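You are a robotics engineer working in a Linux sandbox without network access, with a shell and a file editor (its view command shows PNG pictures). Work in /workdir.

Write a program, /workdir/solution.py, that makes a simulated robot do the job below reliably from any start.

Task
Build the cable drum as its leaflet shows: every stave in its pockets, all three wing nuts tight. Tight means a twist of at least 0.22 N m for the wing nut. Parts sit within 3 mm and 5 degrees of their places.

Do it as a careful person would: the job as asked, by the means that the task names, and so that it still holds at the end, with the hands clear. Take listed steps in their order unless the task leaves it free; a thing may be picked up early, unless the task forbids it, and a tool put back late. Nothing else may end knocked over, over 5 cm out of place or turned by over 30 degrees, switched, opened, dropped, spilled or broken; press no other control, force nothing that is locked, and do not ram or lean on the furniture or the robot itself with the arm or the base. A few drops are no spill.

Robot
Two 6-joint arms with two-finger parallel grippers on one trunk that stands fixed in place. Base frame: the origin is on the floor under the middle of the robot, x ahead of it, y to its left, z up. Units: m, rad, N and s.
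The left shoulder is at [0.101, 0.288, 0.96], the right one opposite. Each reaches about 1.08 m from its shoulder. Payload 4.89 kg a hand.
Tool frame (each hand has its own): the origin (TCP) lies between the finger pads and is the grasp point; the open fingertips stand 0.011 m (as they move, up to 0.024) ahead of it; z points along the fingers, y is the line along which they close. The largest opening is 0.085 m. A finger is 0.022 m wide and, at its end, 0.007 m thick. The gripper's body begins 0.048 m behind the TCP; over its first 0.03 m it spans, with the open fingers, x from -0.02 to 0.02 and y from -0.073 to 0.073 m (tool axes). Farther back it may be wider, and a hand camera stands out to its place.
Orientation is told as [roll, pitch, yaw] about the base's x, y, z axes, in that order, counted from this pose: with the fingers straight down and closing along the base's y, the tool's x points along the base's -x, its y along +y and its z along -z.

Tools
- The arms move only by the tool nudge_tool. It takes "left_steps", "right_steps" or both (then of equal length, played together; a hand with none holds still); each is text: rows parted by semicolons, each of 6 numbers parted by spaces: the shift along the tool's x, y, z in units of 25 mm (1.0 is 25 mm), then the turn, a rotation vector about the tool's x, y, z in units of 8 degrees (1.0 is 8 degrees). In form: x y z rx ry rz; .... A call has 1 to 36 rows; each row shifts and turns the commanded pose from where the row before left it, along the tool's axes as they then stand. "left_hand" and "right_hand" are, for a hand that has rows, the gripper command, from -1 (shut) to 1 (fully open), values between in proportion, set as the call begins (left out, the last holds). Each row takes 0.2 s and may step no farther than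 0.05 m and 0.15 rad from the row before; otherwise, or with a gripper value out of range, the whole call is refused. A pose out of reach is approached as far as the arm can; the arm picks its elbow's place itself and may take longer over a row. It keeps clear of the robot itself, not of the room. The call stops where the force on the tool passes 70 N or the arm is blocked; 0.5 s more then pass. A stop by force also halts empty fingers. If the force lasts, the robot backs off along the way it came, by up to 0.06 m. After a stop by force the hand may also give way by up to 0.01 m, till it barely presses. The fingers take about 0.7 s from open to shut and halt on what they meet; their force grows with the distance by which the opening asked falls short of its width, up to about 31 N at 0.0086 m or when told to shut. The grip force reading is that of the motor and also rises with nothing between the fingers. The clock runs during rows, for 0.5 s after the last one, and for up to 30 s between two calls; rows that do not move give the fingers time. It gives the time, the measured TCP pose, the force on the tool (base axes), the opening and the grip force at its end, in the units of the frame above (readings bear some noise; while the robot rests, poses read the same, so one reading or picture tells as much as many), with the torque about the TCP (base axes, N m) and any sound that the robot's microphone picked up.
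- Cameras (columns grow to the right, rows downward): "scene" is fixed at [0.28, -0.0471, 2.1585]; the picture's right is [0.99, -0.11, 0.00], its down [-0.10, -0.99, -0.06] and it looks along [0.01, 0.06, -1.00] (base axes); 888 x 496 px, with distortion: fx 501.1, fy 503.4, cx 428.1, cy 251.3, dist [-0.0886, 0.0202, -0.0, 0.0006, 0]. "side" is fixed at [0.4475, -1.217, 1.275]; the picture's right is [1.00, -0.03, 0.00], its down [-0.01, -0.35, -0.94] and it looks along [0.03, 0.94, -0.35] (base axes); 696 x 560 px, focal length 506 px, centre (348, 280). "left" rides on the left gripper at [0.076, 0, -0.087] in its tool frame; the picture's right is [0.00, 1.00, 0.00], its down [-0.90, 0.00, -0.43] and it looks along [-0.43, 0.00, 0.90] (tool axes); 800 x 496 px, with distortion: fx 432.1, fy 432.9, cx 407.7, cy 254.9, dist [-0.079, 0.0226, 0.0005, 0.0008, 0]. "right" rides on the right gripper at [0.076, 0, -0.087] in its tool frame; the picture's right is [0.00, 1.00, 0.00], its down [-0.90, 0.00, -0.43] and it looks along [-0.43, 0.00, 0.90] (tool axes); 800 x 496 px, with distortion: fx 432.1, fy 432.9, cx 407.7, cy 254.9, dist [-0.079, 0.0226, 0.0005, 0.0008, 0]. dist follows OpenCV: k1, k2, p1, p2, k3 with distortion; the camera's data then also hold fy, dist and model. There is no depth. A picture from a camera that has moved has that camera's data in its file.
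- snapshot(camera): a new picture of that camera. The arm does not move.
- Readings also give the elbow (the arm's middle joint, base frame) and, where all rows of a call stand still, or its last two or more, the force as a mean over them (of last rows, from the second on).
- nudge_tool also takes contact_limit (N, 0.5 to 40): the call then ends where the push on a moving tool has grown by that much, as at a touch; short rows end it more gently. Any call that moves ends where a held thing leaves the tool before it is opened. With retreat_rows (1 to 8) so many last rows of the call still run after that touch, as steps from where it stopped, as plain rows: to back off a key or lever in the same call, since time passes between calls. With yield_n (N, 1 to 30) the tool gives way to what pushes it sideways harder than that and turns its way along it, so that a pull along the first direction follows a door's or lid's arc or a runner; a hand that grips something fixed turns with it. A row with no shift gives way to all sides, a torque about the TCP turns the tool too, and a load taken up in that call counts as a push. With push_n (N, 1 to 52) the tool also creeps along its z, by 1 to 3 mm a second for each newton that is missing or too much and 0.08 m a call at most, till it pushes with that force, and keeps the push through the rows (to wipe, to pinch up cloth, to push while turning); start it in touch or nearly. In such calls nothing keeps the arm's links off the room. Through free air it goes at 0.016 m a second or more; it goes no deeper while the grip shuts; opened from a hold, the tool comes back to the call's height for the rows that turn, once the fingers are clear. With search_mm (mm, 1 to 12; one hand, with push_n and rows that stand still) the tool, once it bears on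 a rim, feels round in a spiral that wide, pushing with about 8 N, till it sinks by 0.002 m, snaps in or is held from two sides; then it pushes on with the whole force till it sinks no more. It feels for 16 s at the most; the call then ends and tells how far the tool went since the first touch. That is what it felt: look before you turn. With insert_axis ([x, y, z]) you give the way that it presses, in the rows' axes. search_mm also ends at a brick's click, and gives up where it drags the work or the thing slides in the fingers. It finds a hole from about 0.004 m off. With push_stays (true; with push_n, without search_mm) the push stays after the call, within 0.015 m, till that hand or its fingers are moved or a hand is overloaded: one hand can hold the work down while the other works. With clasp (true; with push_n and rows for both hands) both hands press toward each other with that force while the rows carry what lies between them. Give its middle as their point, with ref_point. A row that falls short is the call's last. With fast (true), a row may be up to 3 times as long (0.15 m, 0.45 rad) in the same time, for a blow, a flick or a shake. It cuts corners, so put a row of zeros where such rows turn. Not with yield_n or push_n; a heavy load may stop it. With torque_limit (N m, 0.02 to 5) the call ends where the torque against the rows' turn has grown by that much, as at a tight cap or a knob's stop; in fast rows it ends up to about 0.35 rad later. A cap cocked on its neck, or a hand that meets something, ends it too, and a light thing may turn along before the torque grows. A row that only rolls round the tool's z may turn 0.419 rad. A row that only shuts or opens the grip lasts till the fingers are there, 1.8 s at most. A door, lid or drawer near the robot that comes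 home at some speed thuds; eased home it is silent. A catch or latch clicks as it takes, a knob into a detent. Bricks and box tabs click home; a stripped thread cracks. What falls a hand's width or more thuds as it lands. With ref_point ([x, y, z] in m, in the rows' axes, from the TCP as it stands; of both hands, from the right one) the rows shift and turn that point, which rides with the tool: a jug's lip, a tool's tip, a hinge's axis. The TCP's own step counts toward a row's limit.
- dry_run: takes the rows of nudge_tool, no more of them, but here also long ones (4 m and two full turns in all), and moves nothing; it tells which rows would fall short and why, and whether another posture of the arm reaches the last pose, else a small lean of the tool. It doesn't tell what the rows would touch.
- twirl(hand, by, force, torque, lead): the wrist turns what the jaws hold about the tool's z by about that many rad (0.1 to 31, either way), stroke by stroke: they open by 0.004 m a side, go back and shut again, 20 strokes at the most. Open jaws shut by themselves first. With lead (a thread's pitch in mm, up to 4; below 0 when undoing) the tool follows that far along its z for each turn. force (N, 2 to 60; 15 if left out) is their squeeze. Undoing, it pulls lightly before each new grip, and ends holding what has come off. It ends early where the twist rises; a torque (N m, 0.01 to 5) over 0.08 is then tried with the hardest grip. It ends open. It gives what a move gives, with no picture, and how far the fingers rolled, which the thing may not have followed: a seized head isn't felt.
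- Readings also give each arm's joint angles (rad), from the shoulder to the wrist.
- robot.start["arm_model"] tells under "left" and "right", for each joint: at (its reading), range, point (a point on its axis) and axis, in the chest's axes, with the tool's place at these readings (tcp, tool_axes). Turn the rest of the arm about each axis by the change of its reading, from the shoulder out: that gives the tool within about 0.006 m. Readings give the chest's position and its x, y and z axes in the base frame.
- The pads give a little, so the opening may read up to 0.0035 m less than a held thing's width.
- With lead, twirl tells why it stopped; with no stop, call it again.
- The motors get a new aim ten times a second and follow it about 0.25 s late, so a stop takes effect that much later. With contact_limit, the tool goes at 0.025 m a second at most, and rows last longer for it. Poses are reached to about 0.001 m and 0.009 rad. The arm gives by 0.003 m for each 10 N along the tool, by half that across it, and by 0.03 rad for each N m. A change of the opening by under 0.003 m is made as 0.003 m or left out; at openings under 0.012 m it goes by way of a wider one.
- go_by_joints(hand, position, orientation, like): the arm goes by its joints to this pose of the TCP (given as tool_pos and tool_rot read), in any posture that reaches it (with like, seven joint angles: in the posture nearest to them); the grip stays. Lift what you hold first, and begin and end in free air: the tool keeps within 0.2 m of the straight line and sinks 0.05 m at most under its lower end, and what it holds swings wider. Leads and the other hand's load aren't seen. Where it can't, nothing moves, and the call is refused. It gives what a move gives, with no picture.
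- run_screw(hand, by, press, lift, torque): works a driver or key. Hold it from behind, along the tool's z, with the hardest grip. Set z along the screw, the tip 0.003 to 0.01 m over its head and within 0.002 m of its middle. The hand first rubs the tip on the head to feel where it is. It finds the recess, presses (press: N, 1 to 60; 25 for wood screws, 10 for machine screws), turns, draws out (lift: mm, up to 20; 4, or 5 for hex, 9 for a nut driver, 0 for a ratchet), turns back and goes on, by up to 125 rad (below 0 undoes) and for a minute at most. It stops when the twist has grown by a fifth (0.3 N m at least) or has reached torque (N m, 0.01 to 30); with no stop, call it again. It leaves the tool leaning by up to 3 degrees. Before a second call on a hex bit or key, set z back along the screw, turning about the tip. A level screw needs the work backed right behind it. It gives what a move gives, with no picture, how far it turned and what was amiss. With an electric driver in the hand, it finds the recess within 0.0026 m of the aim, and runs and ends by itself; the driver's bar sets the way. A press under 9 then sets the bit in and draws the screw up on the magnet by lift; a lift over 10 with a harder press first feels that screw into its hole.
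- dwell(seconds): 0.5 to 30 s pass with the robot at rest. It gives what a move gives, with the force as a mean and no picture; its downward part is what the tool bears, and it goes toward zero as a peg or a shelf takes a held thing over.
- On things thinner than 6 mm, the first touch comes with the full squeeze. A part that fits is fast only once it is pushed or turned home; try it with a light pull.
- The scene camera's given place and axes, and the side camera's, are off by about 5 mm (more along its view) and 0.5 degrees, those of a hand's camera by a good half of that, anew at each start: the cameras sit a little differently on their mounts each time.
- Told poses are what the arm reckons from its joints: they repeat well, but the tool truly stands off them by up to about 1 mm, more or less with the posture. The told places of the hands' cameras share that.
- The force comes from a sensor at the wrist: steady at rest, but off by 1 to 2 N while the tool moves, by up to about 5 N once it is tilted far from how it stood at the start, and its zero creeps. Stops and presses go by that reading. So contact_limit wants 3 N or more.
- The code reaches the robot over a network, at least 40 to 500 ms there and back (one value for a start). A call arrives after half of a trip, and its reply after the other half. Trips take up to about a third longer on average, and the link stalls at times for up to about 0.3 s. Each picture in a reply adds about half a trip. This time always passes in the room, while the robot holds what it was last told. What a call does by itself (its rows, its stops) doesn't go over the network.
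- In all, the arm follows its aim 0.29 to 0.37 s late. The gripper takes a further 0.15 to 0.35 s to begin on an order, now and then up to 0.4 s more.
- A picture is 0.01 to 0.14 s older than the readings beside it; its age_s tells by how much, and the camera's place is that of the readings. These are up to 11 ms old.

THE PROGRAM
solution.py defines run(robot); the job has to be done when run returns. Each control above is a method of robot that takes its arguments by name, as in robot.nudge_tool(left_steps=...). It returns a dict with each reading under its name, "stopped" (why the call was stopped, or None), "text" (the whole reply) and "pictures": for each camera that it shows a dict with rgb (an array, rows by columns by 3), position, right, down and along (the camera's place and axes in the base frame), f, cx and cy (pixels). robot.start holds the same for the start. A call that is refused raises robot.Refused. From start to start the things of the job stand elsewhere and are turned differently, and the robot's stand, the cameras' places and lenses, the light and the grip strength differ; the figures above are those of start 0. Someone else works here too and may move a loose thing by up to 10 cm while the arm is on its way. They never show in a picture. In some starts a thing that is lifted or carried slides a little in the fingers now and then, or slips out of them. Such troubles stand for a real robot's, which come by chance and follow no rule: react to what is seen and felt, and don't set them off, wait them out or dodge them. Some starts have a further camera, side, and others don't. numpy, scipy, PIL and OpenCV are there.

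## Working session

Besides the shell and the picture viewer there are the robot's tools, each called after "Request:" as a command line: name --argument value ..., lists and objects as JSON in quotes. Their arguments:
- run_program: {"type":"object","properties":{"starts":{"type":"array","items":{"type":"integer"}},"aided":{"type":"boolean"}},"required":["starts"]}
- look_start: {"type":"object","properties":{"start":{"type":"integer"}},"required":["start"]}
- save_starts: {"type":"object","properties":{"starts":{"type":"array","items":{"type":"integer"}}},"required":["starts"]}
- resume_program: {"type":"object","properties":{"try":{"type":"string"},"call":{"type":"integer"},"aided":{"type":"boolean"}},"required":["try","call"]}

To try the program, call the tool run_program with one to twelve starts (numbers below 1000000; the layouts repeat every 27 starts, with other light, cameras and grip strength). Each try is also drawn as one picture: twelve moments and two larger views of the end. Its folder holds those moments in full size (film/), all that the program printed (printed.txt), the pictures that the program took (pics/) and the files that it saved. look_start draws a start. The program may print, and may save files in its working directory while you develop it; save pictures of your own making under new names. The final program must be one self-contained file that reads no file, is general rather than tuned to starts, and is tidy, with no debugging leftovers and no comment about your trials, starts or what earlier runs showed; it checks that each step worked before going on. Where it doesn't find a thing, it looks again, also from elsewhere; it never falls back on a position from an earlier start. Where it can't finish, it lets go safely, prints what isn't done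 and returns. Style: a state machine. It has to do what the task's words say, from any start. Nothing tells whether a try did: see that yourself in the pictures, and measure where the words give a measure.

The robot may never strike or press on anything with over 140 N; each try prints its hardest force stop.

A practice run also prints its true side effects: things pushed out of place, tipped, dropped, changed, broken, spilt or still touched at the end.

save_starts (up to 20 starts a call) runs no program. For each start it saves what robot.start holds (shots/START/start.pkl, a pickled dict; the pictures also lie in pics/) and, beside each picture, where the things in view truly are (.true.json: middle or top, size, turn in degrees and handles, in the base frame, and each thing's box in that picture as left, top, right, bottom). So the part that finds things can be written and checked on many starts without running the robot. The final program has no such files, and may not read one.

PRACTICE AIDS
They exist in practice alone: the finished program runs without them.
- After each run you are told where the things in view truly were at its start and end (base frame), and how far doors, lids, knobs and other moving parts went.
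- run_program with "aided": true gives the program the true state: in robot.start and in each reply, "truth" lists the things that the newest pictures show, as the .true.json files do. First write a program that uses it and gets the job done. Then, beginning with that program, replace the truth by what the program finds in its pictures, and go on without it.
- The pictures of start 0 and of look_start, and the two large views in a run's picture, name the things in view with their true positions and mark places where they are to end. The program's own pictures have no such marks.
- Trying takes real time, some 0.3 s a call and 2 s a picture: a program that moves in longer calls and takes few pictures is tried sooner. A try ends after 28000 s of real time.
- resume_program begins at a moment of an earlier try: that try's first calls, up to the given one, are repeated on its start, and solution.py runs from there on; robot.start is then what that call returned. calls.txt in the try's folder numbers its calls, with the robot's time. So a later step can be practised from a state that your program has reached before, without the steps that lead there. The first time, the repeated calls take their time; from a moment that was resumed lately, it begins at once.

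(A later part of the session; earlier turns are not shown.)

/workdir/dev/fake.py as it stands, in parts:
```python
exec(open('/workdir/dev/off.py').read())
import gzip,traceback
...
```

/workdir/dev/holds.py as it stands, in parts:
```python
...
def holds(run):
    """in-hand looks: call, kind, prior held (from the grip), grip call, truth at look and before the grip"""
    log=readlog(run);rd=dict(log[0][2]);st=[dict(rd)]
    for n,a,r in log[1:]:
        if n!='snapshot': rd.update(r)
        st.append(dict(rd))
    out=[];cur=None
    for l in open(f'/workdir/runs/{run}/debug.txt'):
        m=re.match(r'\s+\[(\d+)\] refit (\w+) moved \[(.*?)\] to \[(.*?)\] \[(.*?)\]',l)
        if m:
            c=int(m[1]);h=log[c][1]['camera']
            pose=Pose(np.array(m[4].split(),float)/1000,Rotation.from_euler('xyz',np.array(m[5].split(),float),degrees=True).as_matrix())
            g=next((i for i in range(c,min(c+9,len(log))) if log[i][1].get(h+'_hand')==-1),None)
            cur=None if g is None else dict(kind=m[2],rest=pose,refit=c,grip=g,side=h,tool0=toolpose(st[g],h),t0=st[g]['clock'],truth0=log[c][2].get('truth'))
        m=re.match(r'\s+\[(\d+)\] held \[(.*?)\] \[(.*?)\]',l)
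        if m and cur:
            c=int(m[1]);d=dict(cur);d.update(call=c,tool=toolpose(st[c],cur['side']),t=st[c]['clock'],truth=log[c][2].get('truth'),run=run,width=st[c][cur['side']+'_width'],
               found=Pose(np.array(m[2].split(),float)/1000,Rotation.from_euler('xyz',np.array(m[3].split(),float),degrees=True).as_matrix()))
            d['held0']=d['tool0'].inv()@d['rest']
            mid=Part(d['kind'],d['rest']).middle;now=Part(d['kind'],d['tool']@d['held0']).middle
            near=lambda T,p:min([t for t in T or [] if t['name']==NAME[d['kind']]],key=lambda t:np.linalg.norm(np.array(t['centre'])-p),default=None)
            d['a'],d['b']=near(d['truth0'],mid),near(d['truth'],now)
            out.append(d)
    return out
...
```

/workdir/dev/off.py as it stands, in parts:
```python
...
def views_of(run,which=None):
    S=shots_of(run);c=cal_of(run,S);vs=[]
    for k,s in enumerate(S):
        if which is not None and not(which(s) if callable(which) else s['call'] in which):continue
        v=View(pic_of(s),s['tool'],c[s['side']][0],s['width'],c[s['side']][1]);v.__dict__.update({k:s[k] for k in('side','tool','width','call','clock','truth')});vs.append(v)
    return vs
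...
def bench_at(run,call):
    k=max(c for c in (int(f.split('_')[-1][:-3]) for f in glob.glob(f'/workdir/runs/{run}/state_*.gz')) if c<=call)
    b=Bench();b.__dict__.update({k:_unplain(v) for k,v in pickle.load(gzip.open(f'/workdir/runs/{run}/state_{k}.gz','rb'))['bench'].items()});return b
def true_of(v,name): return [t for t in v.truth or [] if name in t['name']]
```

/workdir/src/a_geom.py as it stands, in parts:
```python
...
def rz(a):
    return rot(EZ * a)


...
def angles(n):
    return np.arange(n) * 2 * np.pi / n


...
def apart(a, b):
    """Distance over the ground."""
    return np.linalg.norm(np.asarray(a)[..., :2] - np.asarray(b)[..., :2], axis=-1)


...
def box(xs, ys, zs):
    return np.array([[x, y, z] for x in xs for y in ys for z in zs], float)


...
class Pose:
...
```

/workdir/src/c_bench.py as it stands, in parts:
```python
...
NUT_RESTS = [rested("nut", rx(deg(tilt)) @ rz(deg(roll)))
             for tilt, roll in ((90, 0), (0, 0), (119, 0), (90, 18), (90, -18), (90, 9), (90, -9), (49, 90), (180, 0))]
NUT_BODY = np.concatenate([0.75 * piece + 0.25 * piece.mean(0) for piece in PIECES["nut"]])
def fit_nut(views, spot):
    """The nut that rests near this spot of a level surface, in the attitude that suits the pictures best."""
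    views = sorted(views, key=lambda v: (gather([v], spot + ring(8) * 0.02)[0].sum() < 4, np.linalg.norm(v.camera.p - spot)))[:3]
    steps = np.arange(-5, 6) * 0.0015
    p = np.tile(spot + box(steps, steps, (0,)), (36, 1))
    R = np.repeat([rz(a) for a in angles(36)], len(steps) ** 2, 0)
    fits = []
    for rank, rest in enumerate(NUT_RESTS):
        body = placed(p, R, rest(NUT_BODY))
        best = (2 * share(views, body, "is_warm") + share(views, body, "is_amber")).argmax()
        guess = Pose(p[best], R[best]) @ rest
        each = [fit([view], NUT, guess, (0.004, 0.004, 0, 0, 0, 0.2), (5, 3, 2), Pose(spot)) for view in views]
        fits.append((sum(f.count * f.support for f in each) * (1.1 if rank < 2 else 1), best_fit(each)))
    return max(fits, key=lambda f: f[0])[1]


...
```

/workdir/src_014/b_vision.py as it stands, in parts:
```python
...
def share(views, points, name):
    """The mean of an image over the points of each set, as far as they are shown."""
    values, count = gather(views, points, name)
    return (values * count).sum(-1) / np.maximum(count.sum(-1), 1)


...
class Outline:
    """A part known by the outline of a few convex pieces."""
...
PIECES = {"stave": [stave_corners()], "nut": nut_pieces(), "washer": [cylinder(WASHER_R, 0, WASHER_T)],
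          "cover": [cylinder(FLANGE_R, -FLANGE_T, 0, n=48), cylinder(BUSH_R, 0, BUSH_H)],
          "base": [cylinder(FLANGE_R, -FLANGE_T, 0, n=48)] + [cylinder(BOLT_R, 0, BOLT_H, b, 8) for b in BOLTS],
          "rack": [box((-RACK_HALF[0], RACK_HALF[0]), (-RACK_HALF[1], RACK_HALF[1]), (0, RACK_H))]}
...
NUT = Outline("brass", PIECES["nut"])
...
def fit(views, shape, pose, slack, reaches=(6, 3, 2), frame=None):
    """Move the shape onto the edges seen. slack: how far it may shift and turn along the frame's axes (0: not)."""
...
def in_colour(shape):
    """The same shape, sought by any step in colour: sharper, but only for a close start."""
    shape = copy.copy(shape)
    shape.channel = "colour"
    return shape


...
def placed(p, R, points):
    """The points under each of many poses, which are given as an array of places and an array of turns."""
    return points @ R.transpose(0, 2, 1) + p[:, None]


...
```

View /workdir/v/a.png

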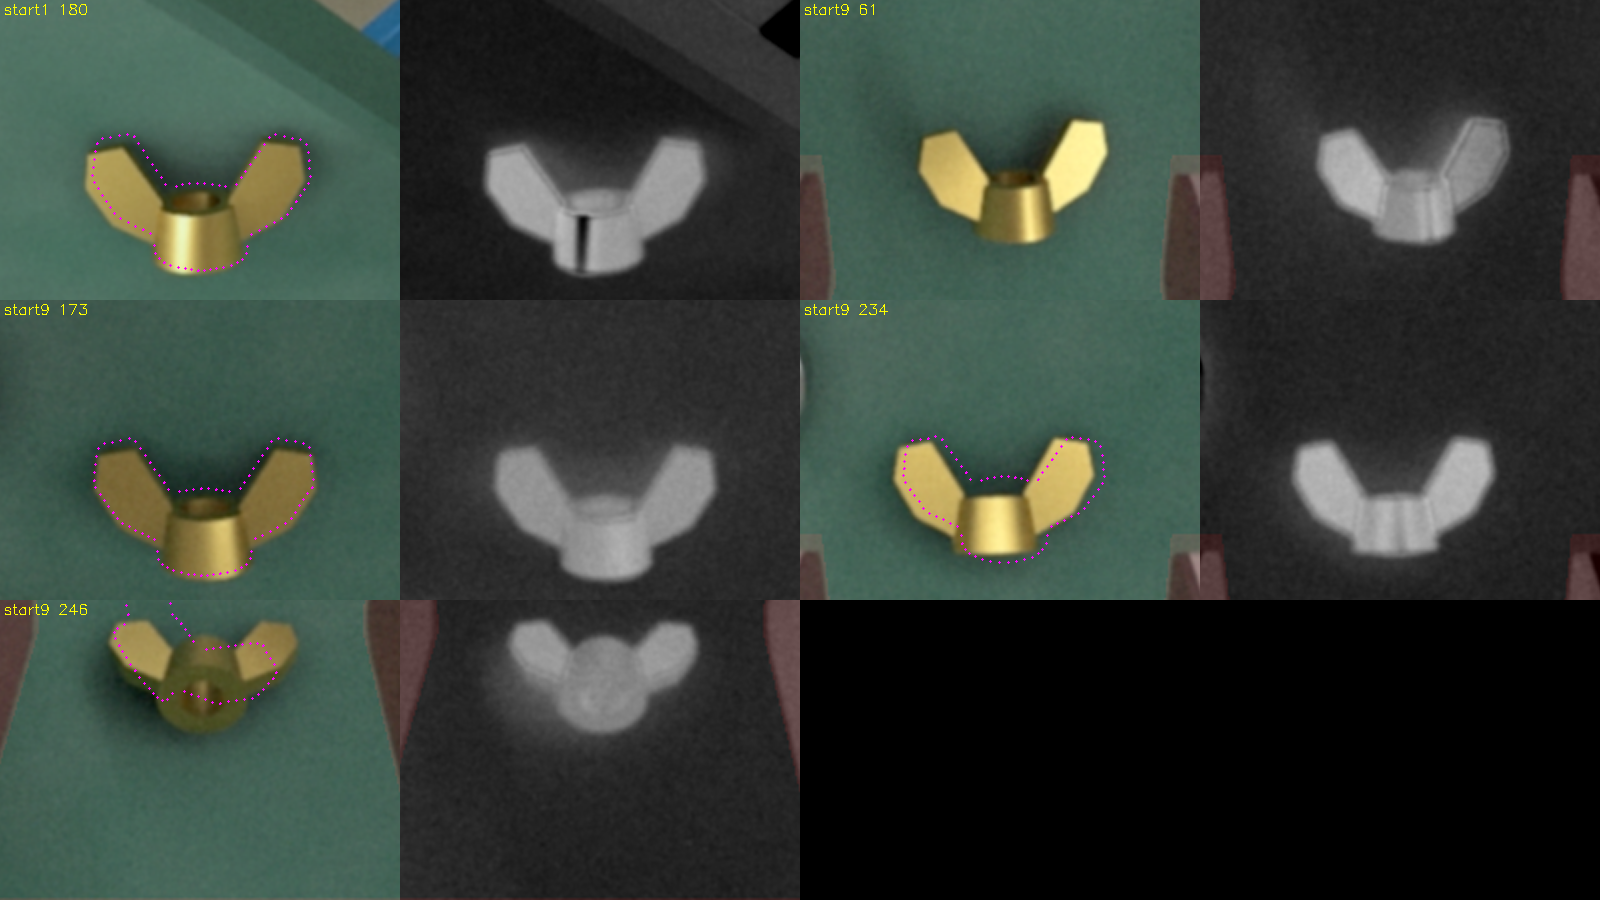

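```bash
cd /workdir && cat > /tmp/r3.py <<'EOF'
exec(open('/workdir/dev/off.py').read())
import re
data=[]
for run in sys.argv[1:]:
    txt=open(f'/workdir/runs/{run}/debug.txt').read()
    calls={int(c) for c in re.findall(r'\[(\d+)\] refit nut',txt)}|{int(c) for c in re.findall(r'!! \[(\d+)\] \w+: the nut is not where',txt)}
    for c in sorted(calls):
        v=views_of(run,[c])[0];b=bench_at(run,c)
        T=[t for t in true_of(v,'nut') if apart(t['centre'],v.tool.p)<0.03]
        if not T: continue
        t=T[0];h=t['foot_top_z'][1]-t['foot_top_z'][0]
        cls=t['tilt'] if t['tilt']!=90 else (90 if h<0.018 else 'r' if h>0.025 else 'h')
        spot=np.array([*t['centre'][:2],b.z])
        steps = np.arange(-5, 6) * 0.0015
        p = np.tile(spot + box(steps, steps, (0,)), (36, 1));R = np.repeat([rz(a) for a in angles(36)], len(steps) ** 2, 0)
        light=cv2.GaussianBlur(v.rgb.max(2),(0,0),0.8)+6
        v.images['ratio']=60*v.images['brass']/light
        v.images['wratio']=60*v.images['warm']/light
        res={k:[] for k in('brass','brassz','col','ratio','ratioz','wratioz')}
        for rest in NUT_RESTS:
            body = placed(p, R, rest(NUT_BODY))
            best = (2 * share([v], body, "is_warm") + share([v], body, "is_amber")).argmax()
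            guess = Pose(p[best], R[best]) @ rest
            f=fit([v],NUT,guess,(0.004,0.004,0,0,0,0.2),(5,3,2),Pose(spot));res['brass'].append(f)
            res['brassz'].append(fit([v],NUT,f.pose,(0.002,0.002,0.001,0,0,0.05),(3,2),Pose(spot)))
            res['col'].append(fit([v],in_colour(NUT),f.pose,(0.002,0.002,0,0,0,0.025),(2,),Pose(spot)))
            N=Outline('ratio',PIECES['nut'])
            g=fit([v],N,guess,(0.004,0.004,0,0,0,0.2),(5,3,2),Pose(spot));res['ratio'].append(g)
            res['ratioz'].append(fit([v],N,g.pose,(0.002,0.002,0.001,0,0,0.05),(3,2),Pose(spot)))
            res['wratioz'].append(fit([v],Outline('wratio',PIECES['nut']),g.pose,(0.002,0.002,0.001,0,0,0.05),(3,2),Pose(spot)))
        names=[90,0,119,'r','r','h','h',49,180]
        o=[]
        for k,fs in res.items():
            right=max([f.support for f,n in zip(fs,names) if n==cls] or [0]);wrong=max((f.support,str(n)) for f,n in zip(fs,names) if n!=cls)
            o.append(f'{k} {right:.2f}/{wrong[0]:.2f}({wrong[1]}){"!" if wrong[0]>right else " "}')
        print(run[2:],c,cls,*o,flush=True)
EOF
export OMP_NUM_THREADS=1; (python3 /tmp/r3.py 015_start25 015_start26 014_start24 014_start22 > /tmp/o1.txt 2>&1 & python3 /tmp/r3.py 015_start1 015_start9 014_start21 > /tmp/o2.txt 2>&1; wait); cat /tmp/o1.txt /tmp/o2.txt | sort -k3,3 | awk '$3!="0" || /!/' | cut -c1-200; grep -c . /tmp/o1.txt /tmp/o2.txt
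```

```text
4_start21 419 119 brass 0.85/0.38(h)  brassz 0.85/0.39(h)  col 0.95/0.42(h)  ratio 0.80/0.40(h)  ratioz 0.82/0.38(h)  wratioz 0.86/0.39(0) 
4_start21 421 119 brass 0.88/0.38(49)  brassz 0.87/0.35(49)  col 0.94/0.45(49)  ratio 0.87/0.38(90)  ratioz 0.87/0.39(90)  wratioz 0.93/0.39(90) 
4_start21 508 119 brass 0.81/0.40(r)  brassz 0.79/0.38(r)  col 0.85/0.37(h)  ratio 0.66/0.38(90)  ratioz 0.68/0.38(90)  wratioz 0.75/0.36(90) 
4_start21 511 119 brass 0.97/0.36(0)  brassz 0.97/0.33(0)  col 0.94/0.39(49)  ratio 0.81/0.35(90)  ratioz 0.84/0.35(90)  wratioz 0.96/0.35(90) 
4_start21 524 119 brass 0.75/0.28(r)  brassz 0.79/0.28(r)  col 0.99/0.36(0)  ratio 0.80/0.35(0)  ratioz 0.83/0.35(0)  wratioz 0.93/0.36(0) 
4_start21 526 119 brass 0.93/0.36(0)  brassz 0.99/0.36(0)  col 0.90/0.36(r)  ratio 0.82/0.36(h)  ratioz 0.84/0.39(90)  wratioz 0.99/0.35(h) 
4_start21 540 119 brass 0.77/0.27(0)  brassz 0.77/0.29(0)  col 0.98/0.39(0)  ratio 0.76/0.39(0)  ratioz 0.81/0.39(0)  wratioz 0.87/0.38(0) 
4_start21 542 119 brass 0.91/0.35(0)  brassz 0.93/0.38(0)  col 0.93/0.43(49)  ratio 0.82/0.39(90)  ratioz 0.81/0.38(90)  wratioz 0.90/0.36(h) 
4_start21 586 119 brass 0.78/0.37(49)  brassz 0.78/0.37(49)  col 0.90/0.37(90)  ratio 0.69/0.41(90)  ratioz 0.68/0.41(90)  wratioz 0.79/0.37(90) 
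4_start21 589 119 brass 0.96/0.33(0)  brassz 0.96/0.38(0)  col 0.97/0.42(49)  ratio 0.84/0.36(90)  ratioz 0.84/0.39(90)  wratioz 0.93/0.31(r) 
4_start21 63 119 brass 0.94/0.31(49)  brassz 0.88/0.35(0)  col 0.99/0.40(49)  ratio 0.84/0.32(90)  ratioz 0.84/0.35(90)  wratioz 0.94/0.35(90) 
4_start21 630 119 brass 0.81/0.40(r)  brassz 0.81/0.40(r)  col 0.91/0.40(90)  ratio 0.75/0.45(90)  ratioz 0.75/0.41(90)  wratioz 0.81/0.41(h) 
4_start21 633 119 brass 0.93/0.38(0)  brassz 0.94/0.36(0)  col 0.94/0.41(49)  ratio 0.85/0.34(90)  ratioz 0.84/0.35(90)  wratioz 0.96/0.36(90) 
4_start21 672 119 brass 0.79/0.40(h)  brassz 0.79/0.38(h)  col 0.87/0.39(h)  ratio 0.70/0.37(h)  ratioz 0.69/0.38(h)  wratioz 0.78/0.41(49) 
4_start21 675 119 brass 0.93/0.35(90)  brassz 0.94/0.35(90)  col 0.93/0.34(49)  ratio 0.87/0.38(90)  ratioz 0.84/0.38(90)  wratioz 0.94/0.35(90) 
4_start24 541 119 brass 0.79/0.46(h)  brassz 0.81/0.43(h)  col 0.91/0.44(h)  ratio 0.79/0.41(h)  ratioz 0.81/0.43(h)  wratioz 0.88/0.46(h) 
4_start24 544 119 brass 0.94/0.35(0)  brassz 0.96/0.32(0)  col 0.99/0.38(0)  ratio 0.90/0.32(90)  ratioz 0.91/0.29(0)  wratioz 1.00/0.33(0) 
4_start24 594 119 brass 0.72/0.36(h)  brassz 0.69/0.39(r)  col 0.89/0.40(180)  ratio 0.65/0.40(h)  ratioz 0.66/0.40(h)  wratioz 0.82/0.40(h) 
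4_start24 597 119 brass 0.82/0.35(0)  brassz 0.82/0.35(90)  col 0.94/0.33(49)  ratio 0.69/0.36(90)  ratioz 0.70/0.36(90)  wratioz 0.94/0.32(90) 
4_start24 655 119 brass 0.66/0.34(180)  brassz 0.63/0.40(h)  col 0.88/0.42(h)  ratio 0.58/0.42(49)  ratioz 0.67/0.41(h)  wratioz 0.79/0.38(49) 
4_start24 658 119 brass 0.81/0.38(0)  brassz 0.84/0.36(0)  col 0.96/0.37(49)  ratio 0.70/0.35(h)  ratioz 0.78/0.34(90)  wratioz 0.93/0.35(90) 
4_start24 716 119 brass 0.58/0.39(90)  brassz 0.57/0.43(90)  col 0.88/0.36(r)  ratio 0.60/0.38(90)  ratioz 0.61/0.40(h)  wratioz 0.73/0.40(h) 
4_start24 719 119 brass 0.84/0.36(0)  brassz 0.85/0.31(90)  col 0.96/0.45(49)  ratio 0.69/0.34(90)  ratioz 0.78/0.34(90)  wratioz 1.00/0.35(90) 
4_start24 786 119 brass 0.64/0.40(90)  brassz 0.63/0.37(90)  col 0.91/0.35(r)  ratio 0.58/0.37(h)  ratioz 0.63/0.38(90)  wratioz 0.75/0.39(h) 
4_start24 789 119 brass 0.81/0.35(0)  brassz 0.85/0.35(0)  col 0.96/0.34(49)  ratio 0.75/0.35(90)  ratioz 0.74/0.36(90)  wratioz 0.93/0.39(90) 
4_start24 815 119 brass 0.63/0.37(90)  brassz 0.60/0.35(r)  col 0.88/0.35(r)  ratio 0.64/0.41(90)  ratioz 0.62/0.41(90)  wratioz 0.76/0.36(90) 
4_start24 818 119 brass 0.84/0.36(0)  brassz 0.84/0.37(0)  col 0.96/0.35(0)  ratio 0.71/0.32(h)  ratioz 0.76/0.32(h)  wratioz 0.96/0.32(h) 
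4_start24 885 119 brass 0.70/0.47(h)  brassz 0.70/0.47(h)  col 0.88/0.41(r)  ratio 0.72/0.41(h)  ratioz 0.76/0.40(h)  wratioz 0.85/0.44(h) 
4_start24 888 119 brass 0.90/0.26(0)  brassz 0.88/0.35(0)  col 0.97/0.38(49)  ratio 0.72/0.36(90)  ratioz 0.76/0.36(90)  wratioz 0.94/0.35(90) 
4_start24 939 119 brass 0.94/0.33(0)  brassz 0.94/0.38(0)  col 0.99/0.45(0)  ratio 0.87/0.32(h)  ratioz 0.87/0.34(90)  wratioz 0.96/0.34(h) 
5_start1 180 119 brass 0.84/0.47(180)  brassz 0.83/0.49(180)  col 0.43/0.48(180)! ratio 0.57/0.55(180)  ratioz 0.73/0.55(180)  wratioz 0.83/0.53(180) 
5_start1 229 119 brass 0.59/0.56(h)  brassz 0.64/0.64(h)  col 0.84/0.66(h)  ratio 0.59/0.53(h)  ratioz 0.59/0.57(h)  wratioz 0.72/0.62(h) 
5_start9 173 119 brass 0.89/0.54(180)  brassz 0.91/0.54(180)  col 0.41/0.46(180)! ratio 0.60/0.54(180)  ratioz 0.72/0.54(180)  wratioz 0.78/0.56(180) 
5_start9 192 119 brass 0.55/0.43(h)  brassz 0.55/0.45(90)  col 0.82/0.52(90)  ratio 0.58/0.39(h)  ratioz 0.58/0.43(h)  wratioz 0.56/0.43(h) 
5_start9 214 119 brass 0.86/0.38(r)  brassz 0.87/0.39(r)  col 0.93/0.40(180)  ratio 0.54/0.43(r)  ratioz 0.65/0.42(r)  wratioz 0.79/0.41(r) 
5_start9 234 119 brass 0.39/0.42(90)! brassz 0.45/0.47(90)! col 0.77/0.60(90)  ratio 0.41/0.39(h)  ratioz 0.41/0.41(h)  wratioz 0.41/0.42(90)!
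5_start9 246 119 brass 0.81/0.37(90)  brassz 0.80/0.36(r)  col 0.90/0.43(180)  ratio 0.67/0.39(90)  ratioz 0.67/0.39(h)  wratioz 0.72/0.41(h) 
5_start9 267 119 brass 0.84/0.52(180)  brassz 0.81/0.54(180)  col 0.46/0.47(180)! ratio 0.80/0.49(180)  ratioz 0.81/0.59(180)  wratioz 0.85/0.59(180) 
4_start21 22 90 brass 0.71/0.64(h)  brassz 0.79/0.61(h)  col 0.78/0.63(h)  ratio 0.66/0.68(h)! ratioz 0.69/0.68(h)  wratioz 0.83/0.68(h) 
4_start21 37 90 brass 0.70/0.76(h)! brassz 0.71/0.79(h)! col 0.80/0.70(h)  ratio 0.63/0.70(h)! ratioz 0.62/0.72(h)! wratioz 0.80/0.78(h) 
4_start22 22 90 brass 0.65/0.74(h)! brassz 0.72/0.74(h)! col 0.88/0.77(h)  ratio 0.53/0.57(h)! ratioz 0.55/0.54(h)  wratioz 0.66/0.72(h)!
4_start22 35 90 brass 0.69/0.68(h)  brassz 0.65/0.70(h)! col 0.92/0.84(h)  ratio 0.54/0.51(h)  ratioz 0.51/0.51(h)  wratioz 0.50/0.55(h)!
4_start24 36 90 brass 0.75/0.82(h)! brassz 0.76/0.83(h)! col 0.86/0.74(h)  ratio 0.58/0.67(h)! ratioz 0.59/0.67(h)! wratioz 0.78/0.76(h) 
4_start24 513 90 brass 0.82/0.74(h)  brassz 0.82/0.75(h)  col 0.80/0.60(h)  ratio 0.68/0.61(h)  ratioz 0.71/0.60(h)  wratioz 0.91/0.60(h) 
5_start1 22 90 brass 0.68/0.76(h)! brassz 0.69/0.75(h)! col 0.83/0.93(h)! ratio 0.39/0.58(r)! ratioz 0.40/0.60(r)! wratioz 0.39/0.61(r)!
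5_start1 75 90 brass 0.77/0.65(h)  brassz 0.77/0.65(h)  col 0.74/0.53(h)  ratio 0.79/0.62(h)  ratioz 0.85/0.68(h)  wratioz 0.85/0.66(h) 
5_start25 37 90 brass 0.51/0.49(180)  brassz 0.55/0.50(119)  col 0.40/0.35(180)  ratio 0.44/0.44(h)! ratioz 0.45/0.45(h)! wratioz 0.50/0.47(h) 
5_start25 52 90 brass 0.76/0.74(h)  brassz 0.78/0.75(h)  col 0.64/0.55(h)  ratio 0.80/0.71(h)  ratioz 0.83/0.73(h)  wratioz 0.88/0.74(h) 
5_start26 51 90 brass 0.81/0.67(h)  brassz 0.79/0.66(h)  col 0.76/0.60(h)  ratio 0.81/0.68(h)  ratioz 0.82/0.68(h)  wratioz 0.86/0.73(h) 
5_start9 21 90 brass 0.79/0.65(h)  brassz 0.81/0.69(h)  col 0.71/0.49(h)  ratio 0.72/0.62(h)  ratioz 0.78/0.68(h)  wratioz 0.83/0.68(h) 
5_start9 35 90 brass 0.60/0.40(r)  brassz 0.56/0.46(r)  col 0.71/0.46(180)  ratio 0.62/0.52(h)  ratioz 0.64/0.56(h)  wratioz 0.73/0.64(h) 
4_start21 323 r brass 0.80/0.53(h)  brassz 0.77/0.54(h)  col 0.90/0.67(h)  ratio 0.76/0.47(h)  ratioz 0.76/0.49(h)  wratioz 0.81/0.49(h) 
4_start21 334 r brass 0.83/0.45(h)  brassz 0.83/0.45(h)  col 0.94/0.46(h)  ratio 0.86/0.39(h)  ratioz 0.83/0.39(h)  wratioz 0.88/0.39(h) 
4_start21 338 r brass 0.73/0.72(h)  brassz 0.72/0.73(h)! col 0.72/0.67(h)  ratio 0.55/0.60(90)! ratioz 0.61/0.65(h)! wratioz 0.64/0.69(h)!
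4_start21 34 r brass 0.77/0.64(h)  brassz 0.79/0.64(h)  col 0.79/0.54(h)  ratio 0.70/0.58(h)  ratioz 0.71/0.58(h)  wratioz 0.78/0.59(h) 
4_start21 366 r brass 0.83/0.40(h)  brassz 0.80/0.44(h)  col 0.90/0.64(h)  ratio 0.77/0.42(h)  ratioz 0.80/0.41(h)  wratioz 0.86/0.42(h) 
4_start21 378 r brass 0.54/0.38(h)  brassz 0.59/0.36(h)  col 0.90/0.59(h)  ratio 0.59/0.38(90)  ratioz 0.63/0.37(90)  wratioz 0.71/0.39(h) 
4_start21 381 r brass 0.59/0.74(h)! brassz 0.64/0.74(h)! col 0.73/0.62(119)  ratio 0.59/0.54(h)  ratioz 0.61/0.61(h)  wratioz 0.72/0.71(h) 
4_start21 385 r brass 0.40/0.47(90)! brassz 0.41/0.42(119)! col 0.95/0.90(h)  ratio 0.37/0.49(h)! ratioz 0.35/0.47(h)! wratioz 0.40/0.50(h)!
4_start21 396 r brass 0.49/0.42(h)  brassz 0.46/0.47(h)! col 0.79/0.43(h)  ratio 0.49/0.44(90)  ratioz 0.52/0.44(90)  wratioz 0.52/0.52(h) 
4_start21 400 r brass 0.68/0.59(h)  brassz 0.70/0.59(h)  col 0.70/0.53(119)  ratio 0.62/0.54(h)  ratioz 0.59/0.55(h)  wratioz 0.72/0.67(h) 
4_start21 404 r brass 0.47/0.58(h)! brassz 0.46/0.56(h)! col 0.91/0.95(h)! ratio 0.48/0.49(h)! ratioz 0.51/0.46(h)  wratioz 0.57/0.51(h) 
4_start21 408 r brass 0.52/0.43(h)  brassz 0.53/0.45(h)  col 0.71/0.47(h)  ratio 0.60/0.44(90)  ratioz 0.61/0.44(90)  wratioz 0.65/0.45(90) 
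4_start21 432 r brass 0.77/0.45(h)  brassz 0.74/0.44(h)  col 0.88/0.45(h)  ratio 0.80/0.39(90)  ratioz 0.80/0.43(h)  wratioz 0.89/0.43(h) 
4_start21 435 r brass 0.77/0.55(h)  brassz 0.78/0.53(h)  col 0.68/0.47(h)  ratio 0.72/0.53(h)  ratioz 0.72/0.53(h)  wratioz 0.73/0.55(h) 
4_start21 448 r brass 0.52/0.46(90)  brassz 0.49/0.47(90)  col 0.81/0.52(h)  ratio 0.57/0.44(90)  ratioz 0.57/0.44(h)  wratioz 0.64/0.48(90) 
4_start21 450 r brass 0.76/0.53(h)  brassz 0.76/0.53(h)  col 0.75/0.44(h)  ratio 0.75/0.53(h)  ratioz 0.76/0.54(h)  wratioz 0.78/0.57(h) 
4_start21 461 r brass 0.57/0.47(90)  brassz 0.52/0.51(90)  col 0.83/0.53(h)  ratio 0.60/0.49(h)  ratioz 0.60/0.49(h)  wratioz 0.59/0.50(h) 
4_start21 463 r brass 0.82/0.55(h)  brassz 0.84/0.54(h)  col 0.66/0.59(90)  ratio 0.80/0.55(h)  ratioz 0.78/0.55(h)  wratioz 0.82/0.58(h) 
4_start21 474 r brass 0.51/0.49(90)  brassz 0.51/0.49(90)  col 0.81/0.47(119)  ratio 0.57/0.40(h)  ratioz 0.55/0.42(90)  wratioz 0.59/0.49(90) 
4_start21 494 r brass 0.77/0.64(h)  brassz 0.81/0.66(h)  col 0.72/0.62(h)  ratio 0.59/0.61(h)! ratioz 0.67/0.58(h)  wratioz 0.71/0.63(h) 
4_start21 497 r brass 0.75/0.56(h)  brassz 0.76/0.53(h)  col 0.70/0.64(90)  ratio 0.74/0.56(h)  ratioz 0.75/0.55(h)  wratioz 0.78/0.58(h) 
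4_start21 554 r brass 0.77/0.48(h)  brassz 0.79/0.51(h)  col 0.88/0.47(0)  ratio 0.75/0.48(h)  ratioz 0.76/0.48(h)  wratioz 0.76/0.49(h) 
4_start21 557 r brass 0.70/0.43(h)  brassz 0.73/0.47(h)  col 0.81/0.64(h)  ratio 0.76/0.35(119)  ratioz 0.79/0.39(h)  wratioz 0.79/0.38(119) 
4_start21 568 r brass 0.73/0.45(h)  brassz 0.73/0.46(90)  col 0.94/0.59(h)  ratio 0.68/0.43(h)  ratioz 0.70/0.43(h)  wratioz 0.81/0.41(h) 
4_start21 571 r brass 0.85/0.62(119)  brassz 0.84/0.68(h)  col 0.76/0.59(119)  ratio 0.76/0.68(h)  ratioz 0.80/0.70(h)  wratioz 0.84/0.70(h) 
4_start21 574 r brass 0.71/0.49(h)  brassz 0.76/0.54(h)  col 0.83/0.63(h)  ratio 0.71/0.45(h)  ratioz 0.70/0.43(h)  wratioz 0.80/0.44(h) 
4_start21 602 r brass 0.73/0.49(h)  brassz 0.77/0.49(h)  col 0.92/0.47(0)  ratio 0.76/0.46(h)  ratioz 0.79/0.44(0)  wratioz 0.80/0.48(h) 
4_start21 605 r brass 0.77/0.39(h)  brassz 0.79/0.44(h)  col 0.81/0.64(h)  ratio 0.73/0.40(h)  ratioz 0.73/0.43(h)  wratioz 0.80/0.43(h) 
4_start21 617 r brass 0.73/0.47(90)  brassz 0.75/0.44(90)  col 0.94/0.64(h)  ratio 0.71/0.47(h)  ratioz 0.76/0.46(h)  wratioz 0.84/0.40(h) 
4_start21 619 r brass 0.80/0.43(90)  brassz 0.77/0.55(h)  col 0.80/0.64(h)  ratio 0.73/0.32(h)  ratioz 0.74/0.34(119)  wratioz 0.80/0.35(h) 
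4_start21 644 r brass 0.77/0.43(h)  brassz 0.78/0.46(90)  col 0.90/0.51(h)  ratio 0.84/0.45(90)  ratioz 0.83/0.46(90)  wratioz 0.87/0.52(0) 
4_start21 647 r brass 0.81/0.53(h)  brassz 0.80/0.55(h)  col 0.71/0.44(h)  ratio 0.72/0.52(h)  ratioz 0.73/0.53(h)  wratioz 0.73/0.52(h) 
4_start21 659 r brass 0.43/0.41(h)  brassz 0.47/0.47(h)  col 0.82/0.51(h)  ratio 0.49/0.43(h)  ratioz 0.49/0.46(h)  wratioz 0.58/0.50(h) 
4_start21 661 r brass 0.82/0.48(h)  brassz 0.84/0.53(h)  col 0.68/0.49(90)  ratio 0.72/0.53(h)  ratioz 0.76/0.55(h)  wratioz 0.81/0.57(h) 
4_start21 706 r brass 0.82/0.55(h)  brassz 0.81/0.55(h)  col 0.71/0.37(h)  ratio 0.76/0.51(h)  ratioz 0.75/0.52(h)  wratioz 0.78/0.57(h) 
4_start21 717 r brass 0.54/0.51(h)  brassz 0.56/0.49(h)  col 0.83/0.51(h)  ratio 0.57/0.41(h)  ratioz 0.60/0.47(h)  wratioz 0.60/0.43(h) 
4_start21 719 r brass 0.75/0.51(h)  brassz 0.75/0.48(h)  col 0.71/0.54(90)  ratio 0.71/0.55(h)  ratioz 0.72/0.55(h)  wratioz 0.76/0.55(h) 
4_start21 731 r brass 0.53/0.41(90)  brassz 0.55/0.42(90)  col 0.81/0.48(h)  ratio 0.56/0.41(h)  ratioz 0.60/0.43(h)  wratioz 0.57/0.43(h) 
4_start21 733 r brass 0.80/0.55(h)  brassz 0.82/0.50(h)  col 0.70/0.52(90)  ratio 0.77/0.56(h)  ratioz 0.77/0.55(h)  wratioz 0.80/0.55(h) 
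4_start21 745 r brass 0.64/0.43(90)  brassz 0.67/0.43(h)  col 0.81/0.44(h)  ratio 0.52/0.40(h)  ratioz 0.55/0.50(h)  wratioz 0.60/0.51(h) 
4_start21 75 r brass 0.91/0.55(h)  brassz 0.92/0.51(h)  col 0.88/0.51(h)  ratio 0.90/0.56(h)  ratioz 0.88/0.56(h)  wratioz 0.91/0.57(h) 
4_start24 524 r brass 0.89/0.78(h)  brassz 0.89/0.76(h)  col 0.92/0.67(h)  ratio 0.83/0.63(h)  ratioz 0.83/0.67(h)  wratioz 0.88/0.71(h) 
4_start24 527 r brass 0.75/0.44(h)  brassz 0.75/0.51(h)  col 0.96/0.67(h)  ratio 0.77/0.44(h)  ratioz 0.76/0.44(h)  wratioz 0.85/0.42(h) 
4_start24 555 r brass 0.86/0.50(0)  brassz 0.88/0.50(0)  col 0.89/0.49(0)  ratio 0.86/0.53(h)  ratioz 0.87/0.56(h)  wratioz 0.87/0.55(h) 
4_start24 557 r brass 0.67/0.62(h)  brassz 0.65/0.58(h)  col 0.86/0.55(h)  ratio 0.67/0.58(h)  ratioz 0.68/0.59(h)  wratioz 0.76/0.59(h) 
4_start24 559 r brass 0.64/0.62(h)  brassz 0.61/0.64(h)! col 0.72/0.63(h)  ratio 0.48/0.53(h)! ratioz 0.52/0.50(h)  wratioz 0.58/0.59(h)!
4_start24 583 r brass 0.78/0.48(h)  brassz 0.81/0.51(h)  col 0.86/0.47(h)  ratio 0.70/0.51(h)  ratioz 0.72/0.53(h)  wratioz 0.84/0.64(h) 
4_start24 610 r brass 0.58/0.46(h)  brassz 0.64/0.47(h)  col 0.88/0.47(h)  ratio 0.66/0.50(h)  ratioz 0.78/0.51(h)  wratioz 0.83/0.50(h) 
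4_start24 613 r brass 0.85/0.66(h)  brassz 0.86/0.64(h)  col 0.92/0.68(h)  ratio 0.77/0.45(h)  ratioz 0.76/0.49(h)  wratioz 0.82/0.50(h) 
4_start24 624 r brass 0.84/0.43(h)  brassz 0.88/0.49(h)  col 0.97/0.62(h)  ratio 0.84/0.38(90)  ratioz 0.84/0.44(h)  wratioz 0.86/0.44(h) 
4_start24 626 r brass 0.77/0.56(h)  brassz 0.76/0.59(h)  col 0.90/0.70(h)  ratio 0.73/0.46(h)  ratioz 0.74/0.49(h)  wratioz 0.83/0.49(h) 
4_start24 638 r brass 0.75/0.44(90)  brassz 0.83/0.44(h)  col 0.97/0.63(h)  ratio 0.80/0.44(h)  ratioz 0.83/0.46(h)  wratioz 0.91/0.44(h) 
4_start24 641 r brass 0.77/0.72(h)  brassz 0.81/0.75(h)  col 0.71/0.62(h)  ratio 0.71/0.71(h)! ratioz 0.77/0.71(h)  wratioz 0.84/0.75(h) 
4_start24 644 r brass 0.80/0.58(h)  brassz 0.79/0.61(h)  col 0.93/0.65(h)  ratio 0.74/0.47(h)  ratioz 0.73/0.47(h)  wratioz 0.80/0.49(h) 
4_start24 672 r brass 0.62/0.43(0)  brassz 0.73/0.47(h)  col 0.87/0.49(0)  ratio 0.69/0.43(h)  ratioz 0.81/0.40(h)  wratioz 0.82/0.48(h) 
4_start24 675 r brass 0.58/0.47(h)  brassz 0.63/0.47(h)  col 0.66/0.64(h)  ratio 0.49/0.39(h)  ratioz 0.51/0.44(h)  wratioz 0.79/0.46(h) 
4_start24 686 r brass 0.66/0.49(h)  brassz 0.73/0.50(h)  col 0.81/0.49(h)  ratio 0.57/0.37(h)  ratioz 0.60/0.39(h)  wratioz 0.84/0.44(h) 
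4_start24 705 r brass 0.55/0.46(h)  brassz 0.56/0.42(h)  col 0.69/0.59(h)  ratio 0.62/0.36(119)  ratioz 0.58/0.37(h)  wratioz 0.72/0.42(h) 
4_start24 733 r brass 0.63/0.44(0)  brassz 0.72/0.47(0)  col 0.91/0.52(0)  ratio 0.76/0.44(h)  ratioz 0.83/0.49(h)  wratioz 0.87/0.42(0) 
4_start24 736 r brass 0.63/0.55(h)  brassz 0.72/0.55(h)  col 0.66/0.62(h)  ratio 0.46/0.40(h)  ratioz 0.53/0.36(h)  wratioz 0.58/0.41(h) 
4_start24 748 r brass 0.62/0.48(h)  brassz 0.70/0.56(h)  col 0.92/0.61(h)  ratio 0.52/0.38(h)  ratioz 0.65/0.41(h)  wratioz 0.71/0.41(h) 
4_start24 751 r brass 0.61/0.61(h)  brassz 0.63/0.63(h)! col 0.68/0.59(h)  ratio 0.68/0.68(h)! ratioz 0.65/0.64(h)  wratioz 0.75/0.68(h) 
4_start24 754 r brass 0.32/0.47(90)! brassz 0.48/0.47(90)  col 0.95/0.99(h)! ratio 0.52/0.46(h)  ratioz 0.52/0.49(h)  wratioz 0.49/0.51(h)!
4_start24 775 r brass 0.51/0.47(90)  brassz 0.56/0.48(h)  col 0.67/0.59(h)  ratio 0.44/0.42(h)  ratioz 0.56/0.41(h)  wratioz 0.56/0.42(h) 
4_start24 800 r brass 0.69/0.44(0)  brassz 0.75/0.42(0)  col 0.90/0.43(0)  ratio 0.82/0.47(h)  ratioz 0.82/0.49(h)  wratioz 0.84/0.47(h) 
4_start24 803 r brass 0.66/0.48(h)  brassz 0.73/0.48(119)  col 0.62/0.59(h)  ratio 0.55/0.38(h)  ratioz 0.59/0.45(h)  wratioz 0.68/0.51(h) 
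4_start24 829 r brass 0.64/0.43(h)  brassz 0.64/0.42(h)  col 0.89/0.49(0)  ratio 0.67/0.51(h)  ratioz 0.74/0.51(h)  wratioz 0.86/0.54(h) 
4_start24 832 r brass 0.87/0.48(h)  brassz 0.86/0.45(h)  col 0.76/0.57(h)  ratio 0.87/0.50(90)  ratioz 0.87/0.49(h)  wratioz 0.92/0.51(90) 
4_start24 844 r brass 0.75/0.50(90)  brassz 0.74/0.50(h)  col 0.79/0.58(h)  ratio 0.52/0.57(90)! ratioz 0.52/0.54(90)! wratioz 0.64/0.61(90) 
4_start24 846 r brass 0.75/0.57(h)  brassz 0.75/0.60(h)  col 0.92/0.65(h)  ratio 0.72/0.47(h)  ratioz 0.76/0.47(h)  wratioz 0.80/0.51(h) 
4_start24 857 r brass 0.83/0.47(h)  brassz 0.81/0.47(h)  col 1.00/0.61(h)  ratio 0.86/0.49(h)  ratioz 0.87/0.47(h)  wratioz 0.90/0.50(h) 
4_start24 859 r brass 0.82/0.41(h)  brassz 0.83/0.43(90)  col 0.76/0.56(h)  ratio 0.90/0.51(90)  ratioz 0.91/0.51(90)  wratioz 0.92/0.51(90) 
4_start24 870 r brass 0.75/0.54(h)  brassz 0.76/0.57(h)  col 0.89/0.59(h)  ratio 0.57/0.51(90)  ratioz 0.57/0.51(h)  wratioz 0.66/0.61(h) 
4_start24 872 r brass 0.75/0.57(h)  brassz 0.77/0.56(h)  col 0.92/0.69(h)  ratio 0.70/0.49(h)  ratioz 0.72/0.47(h)  wratioz 0.81/0.51(h) 
4_start24 899 r brass 0.57/0.47(h)  brassz 0.55/0.47(h)  col 0.87/0.49(0)  ratio 0.65/0.47(h)  ratioz 0.71/0.52(h)  wratioz 0.83/0.57(h) 
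4_start24 902 r brass 0.72/0.56(h)  brassz 0.75/0.58(h)  col 0.93/0.64(h)  ratio 0.73/0.47(h)  ratioz 0.76/0.47(h)  wratioz 0.83/0.50(h) 
4_start24 913 r brass 0.84/0.33(119)  brassz 0.81/0.49(h)  col 0.98/0.61(h)  ratio 0.84/0.36(119)  ratioz 0.83/0.48(h)  wratioz 0.88/0.45(h) 
4_start24 916 r brass 0.75/0.72(h)  brassz 0.76/0.71(90)  col 0.69/0.61(h)  ratio 0.61/0.78(h)! ratioz 0.63/0.77(90)! wratioz 0.81/0.76(h) 
4_start24 950 r brass 0.88/0.47(0)  brassz 0.88/0.51(h)  col 0.88/0.51(h)  ratio 0.86/0.51(h)  ratioz 0.87/0.51(h)  wratioz 0.91/0.51(h) 
5_start1 61 r brass 0.81/0.62(h)  brassz 0.82/0.65(h)  col 0.72/0.56(h)  ratio 0.76/0.62(h)  ratioz 0.74/0.58(h)  wratioz 0.80/0.64(h) 
5_start26 116 r brass 0.89/0.71(h)  brassz 0.91/0.66(h)  col 0.83/0.65(h)  ratio 0.69/0.60(h)  ratioz 0.79/0.61(h)  wratioz 0.88/0.65(h) 
5_start26 204 r brass 0.71/0.67(h)  brassz 0.71/0.59(h)  col 0.71/0.63(h)  ratio 0.69/0.47(h)  ratioz 0.75/0.55(h)  wratioz 0.81/0.61(h) 
5_start26 215 r brass 0.64/0.58(h)  brassz 0.64/0.61(h)  col 0.68/0.62(h)  ratio 0.72/0.51(h)  ratioz 0.71/0.58(h)  wratioz 0.83/0.61(h) 
5_start26 273 r brass 0.96/0.75(h)  brassz 0.93/0.75(h)  col 0.87/0.66(h)  ratio 0.88/0.66(h)  ratioz 0.88/0.69(h)  wratioz 0.88/0.64(h) 
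5_start9 159 r brass 0.86/0.64(h)  brassz 0.87/0.68(h)  col 0.83/0.62(h)  ratio 0.76/0.66(h)  ratioz 0.77/0.65(h)  wratioz 0.87/0.62(h) 
/tmp/o1.txt:78
/tmp/o2.txt:87
```

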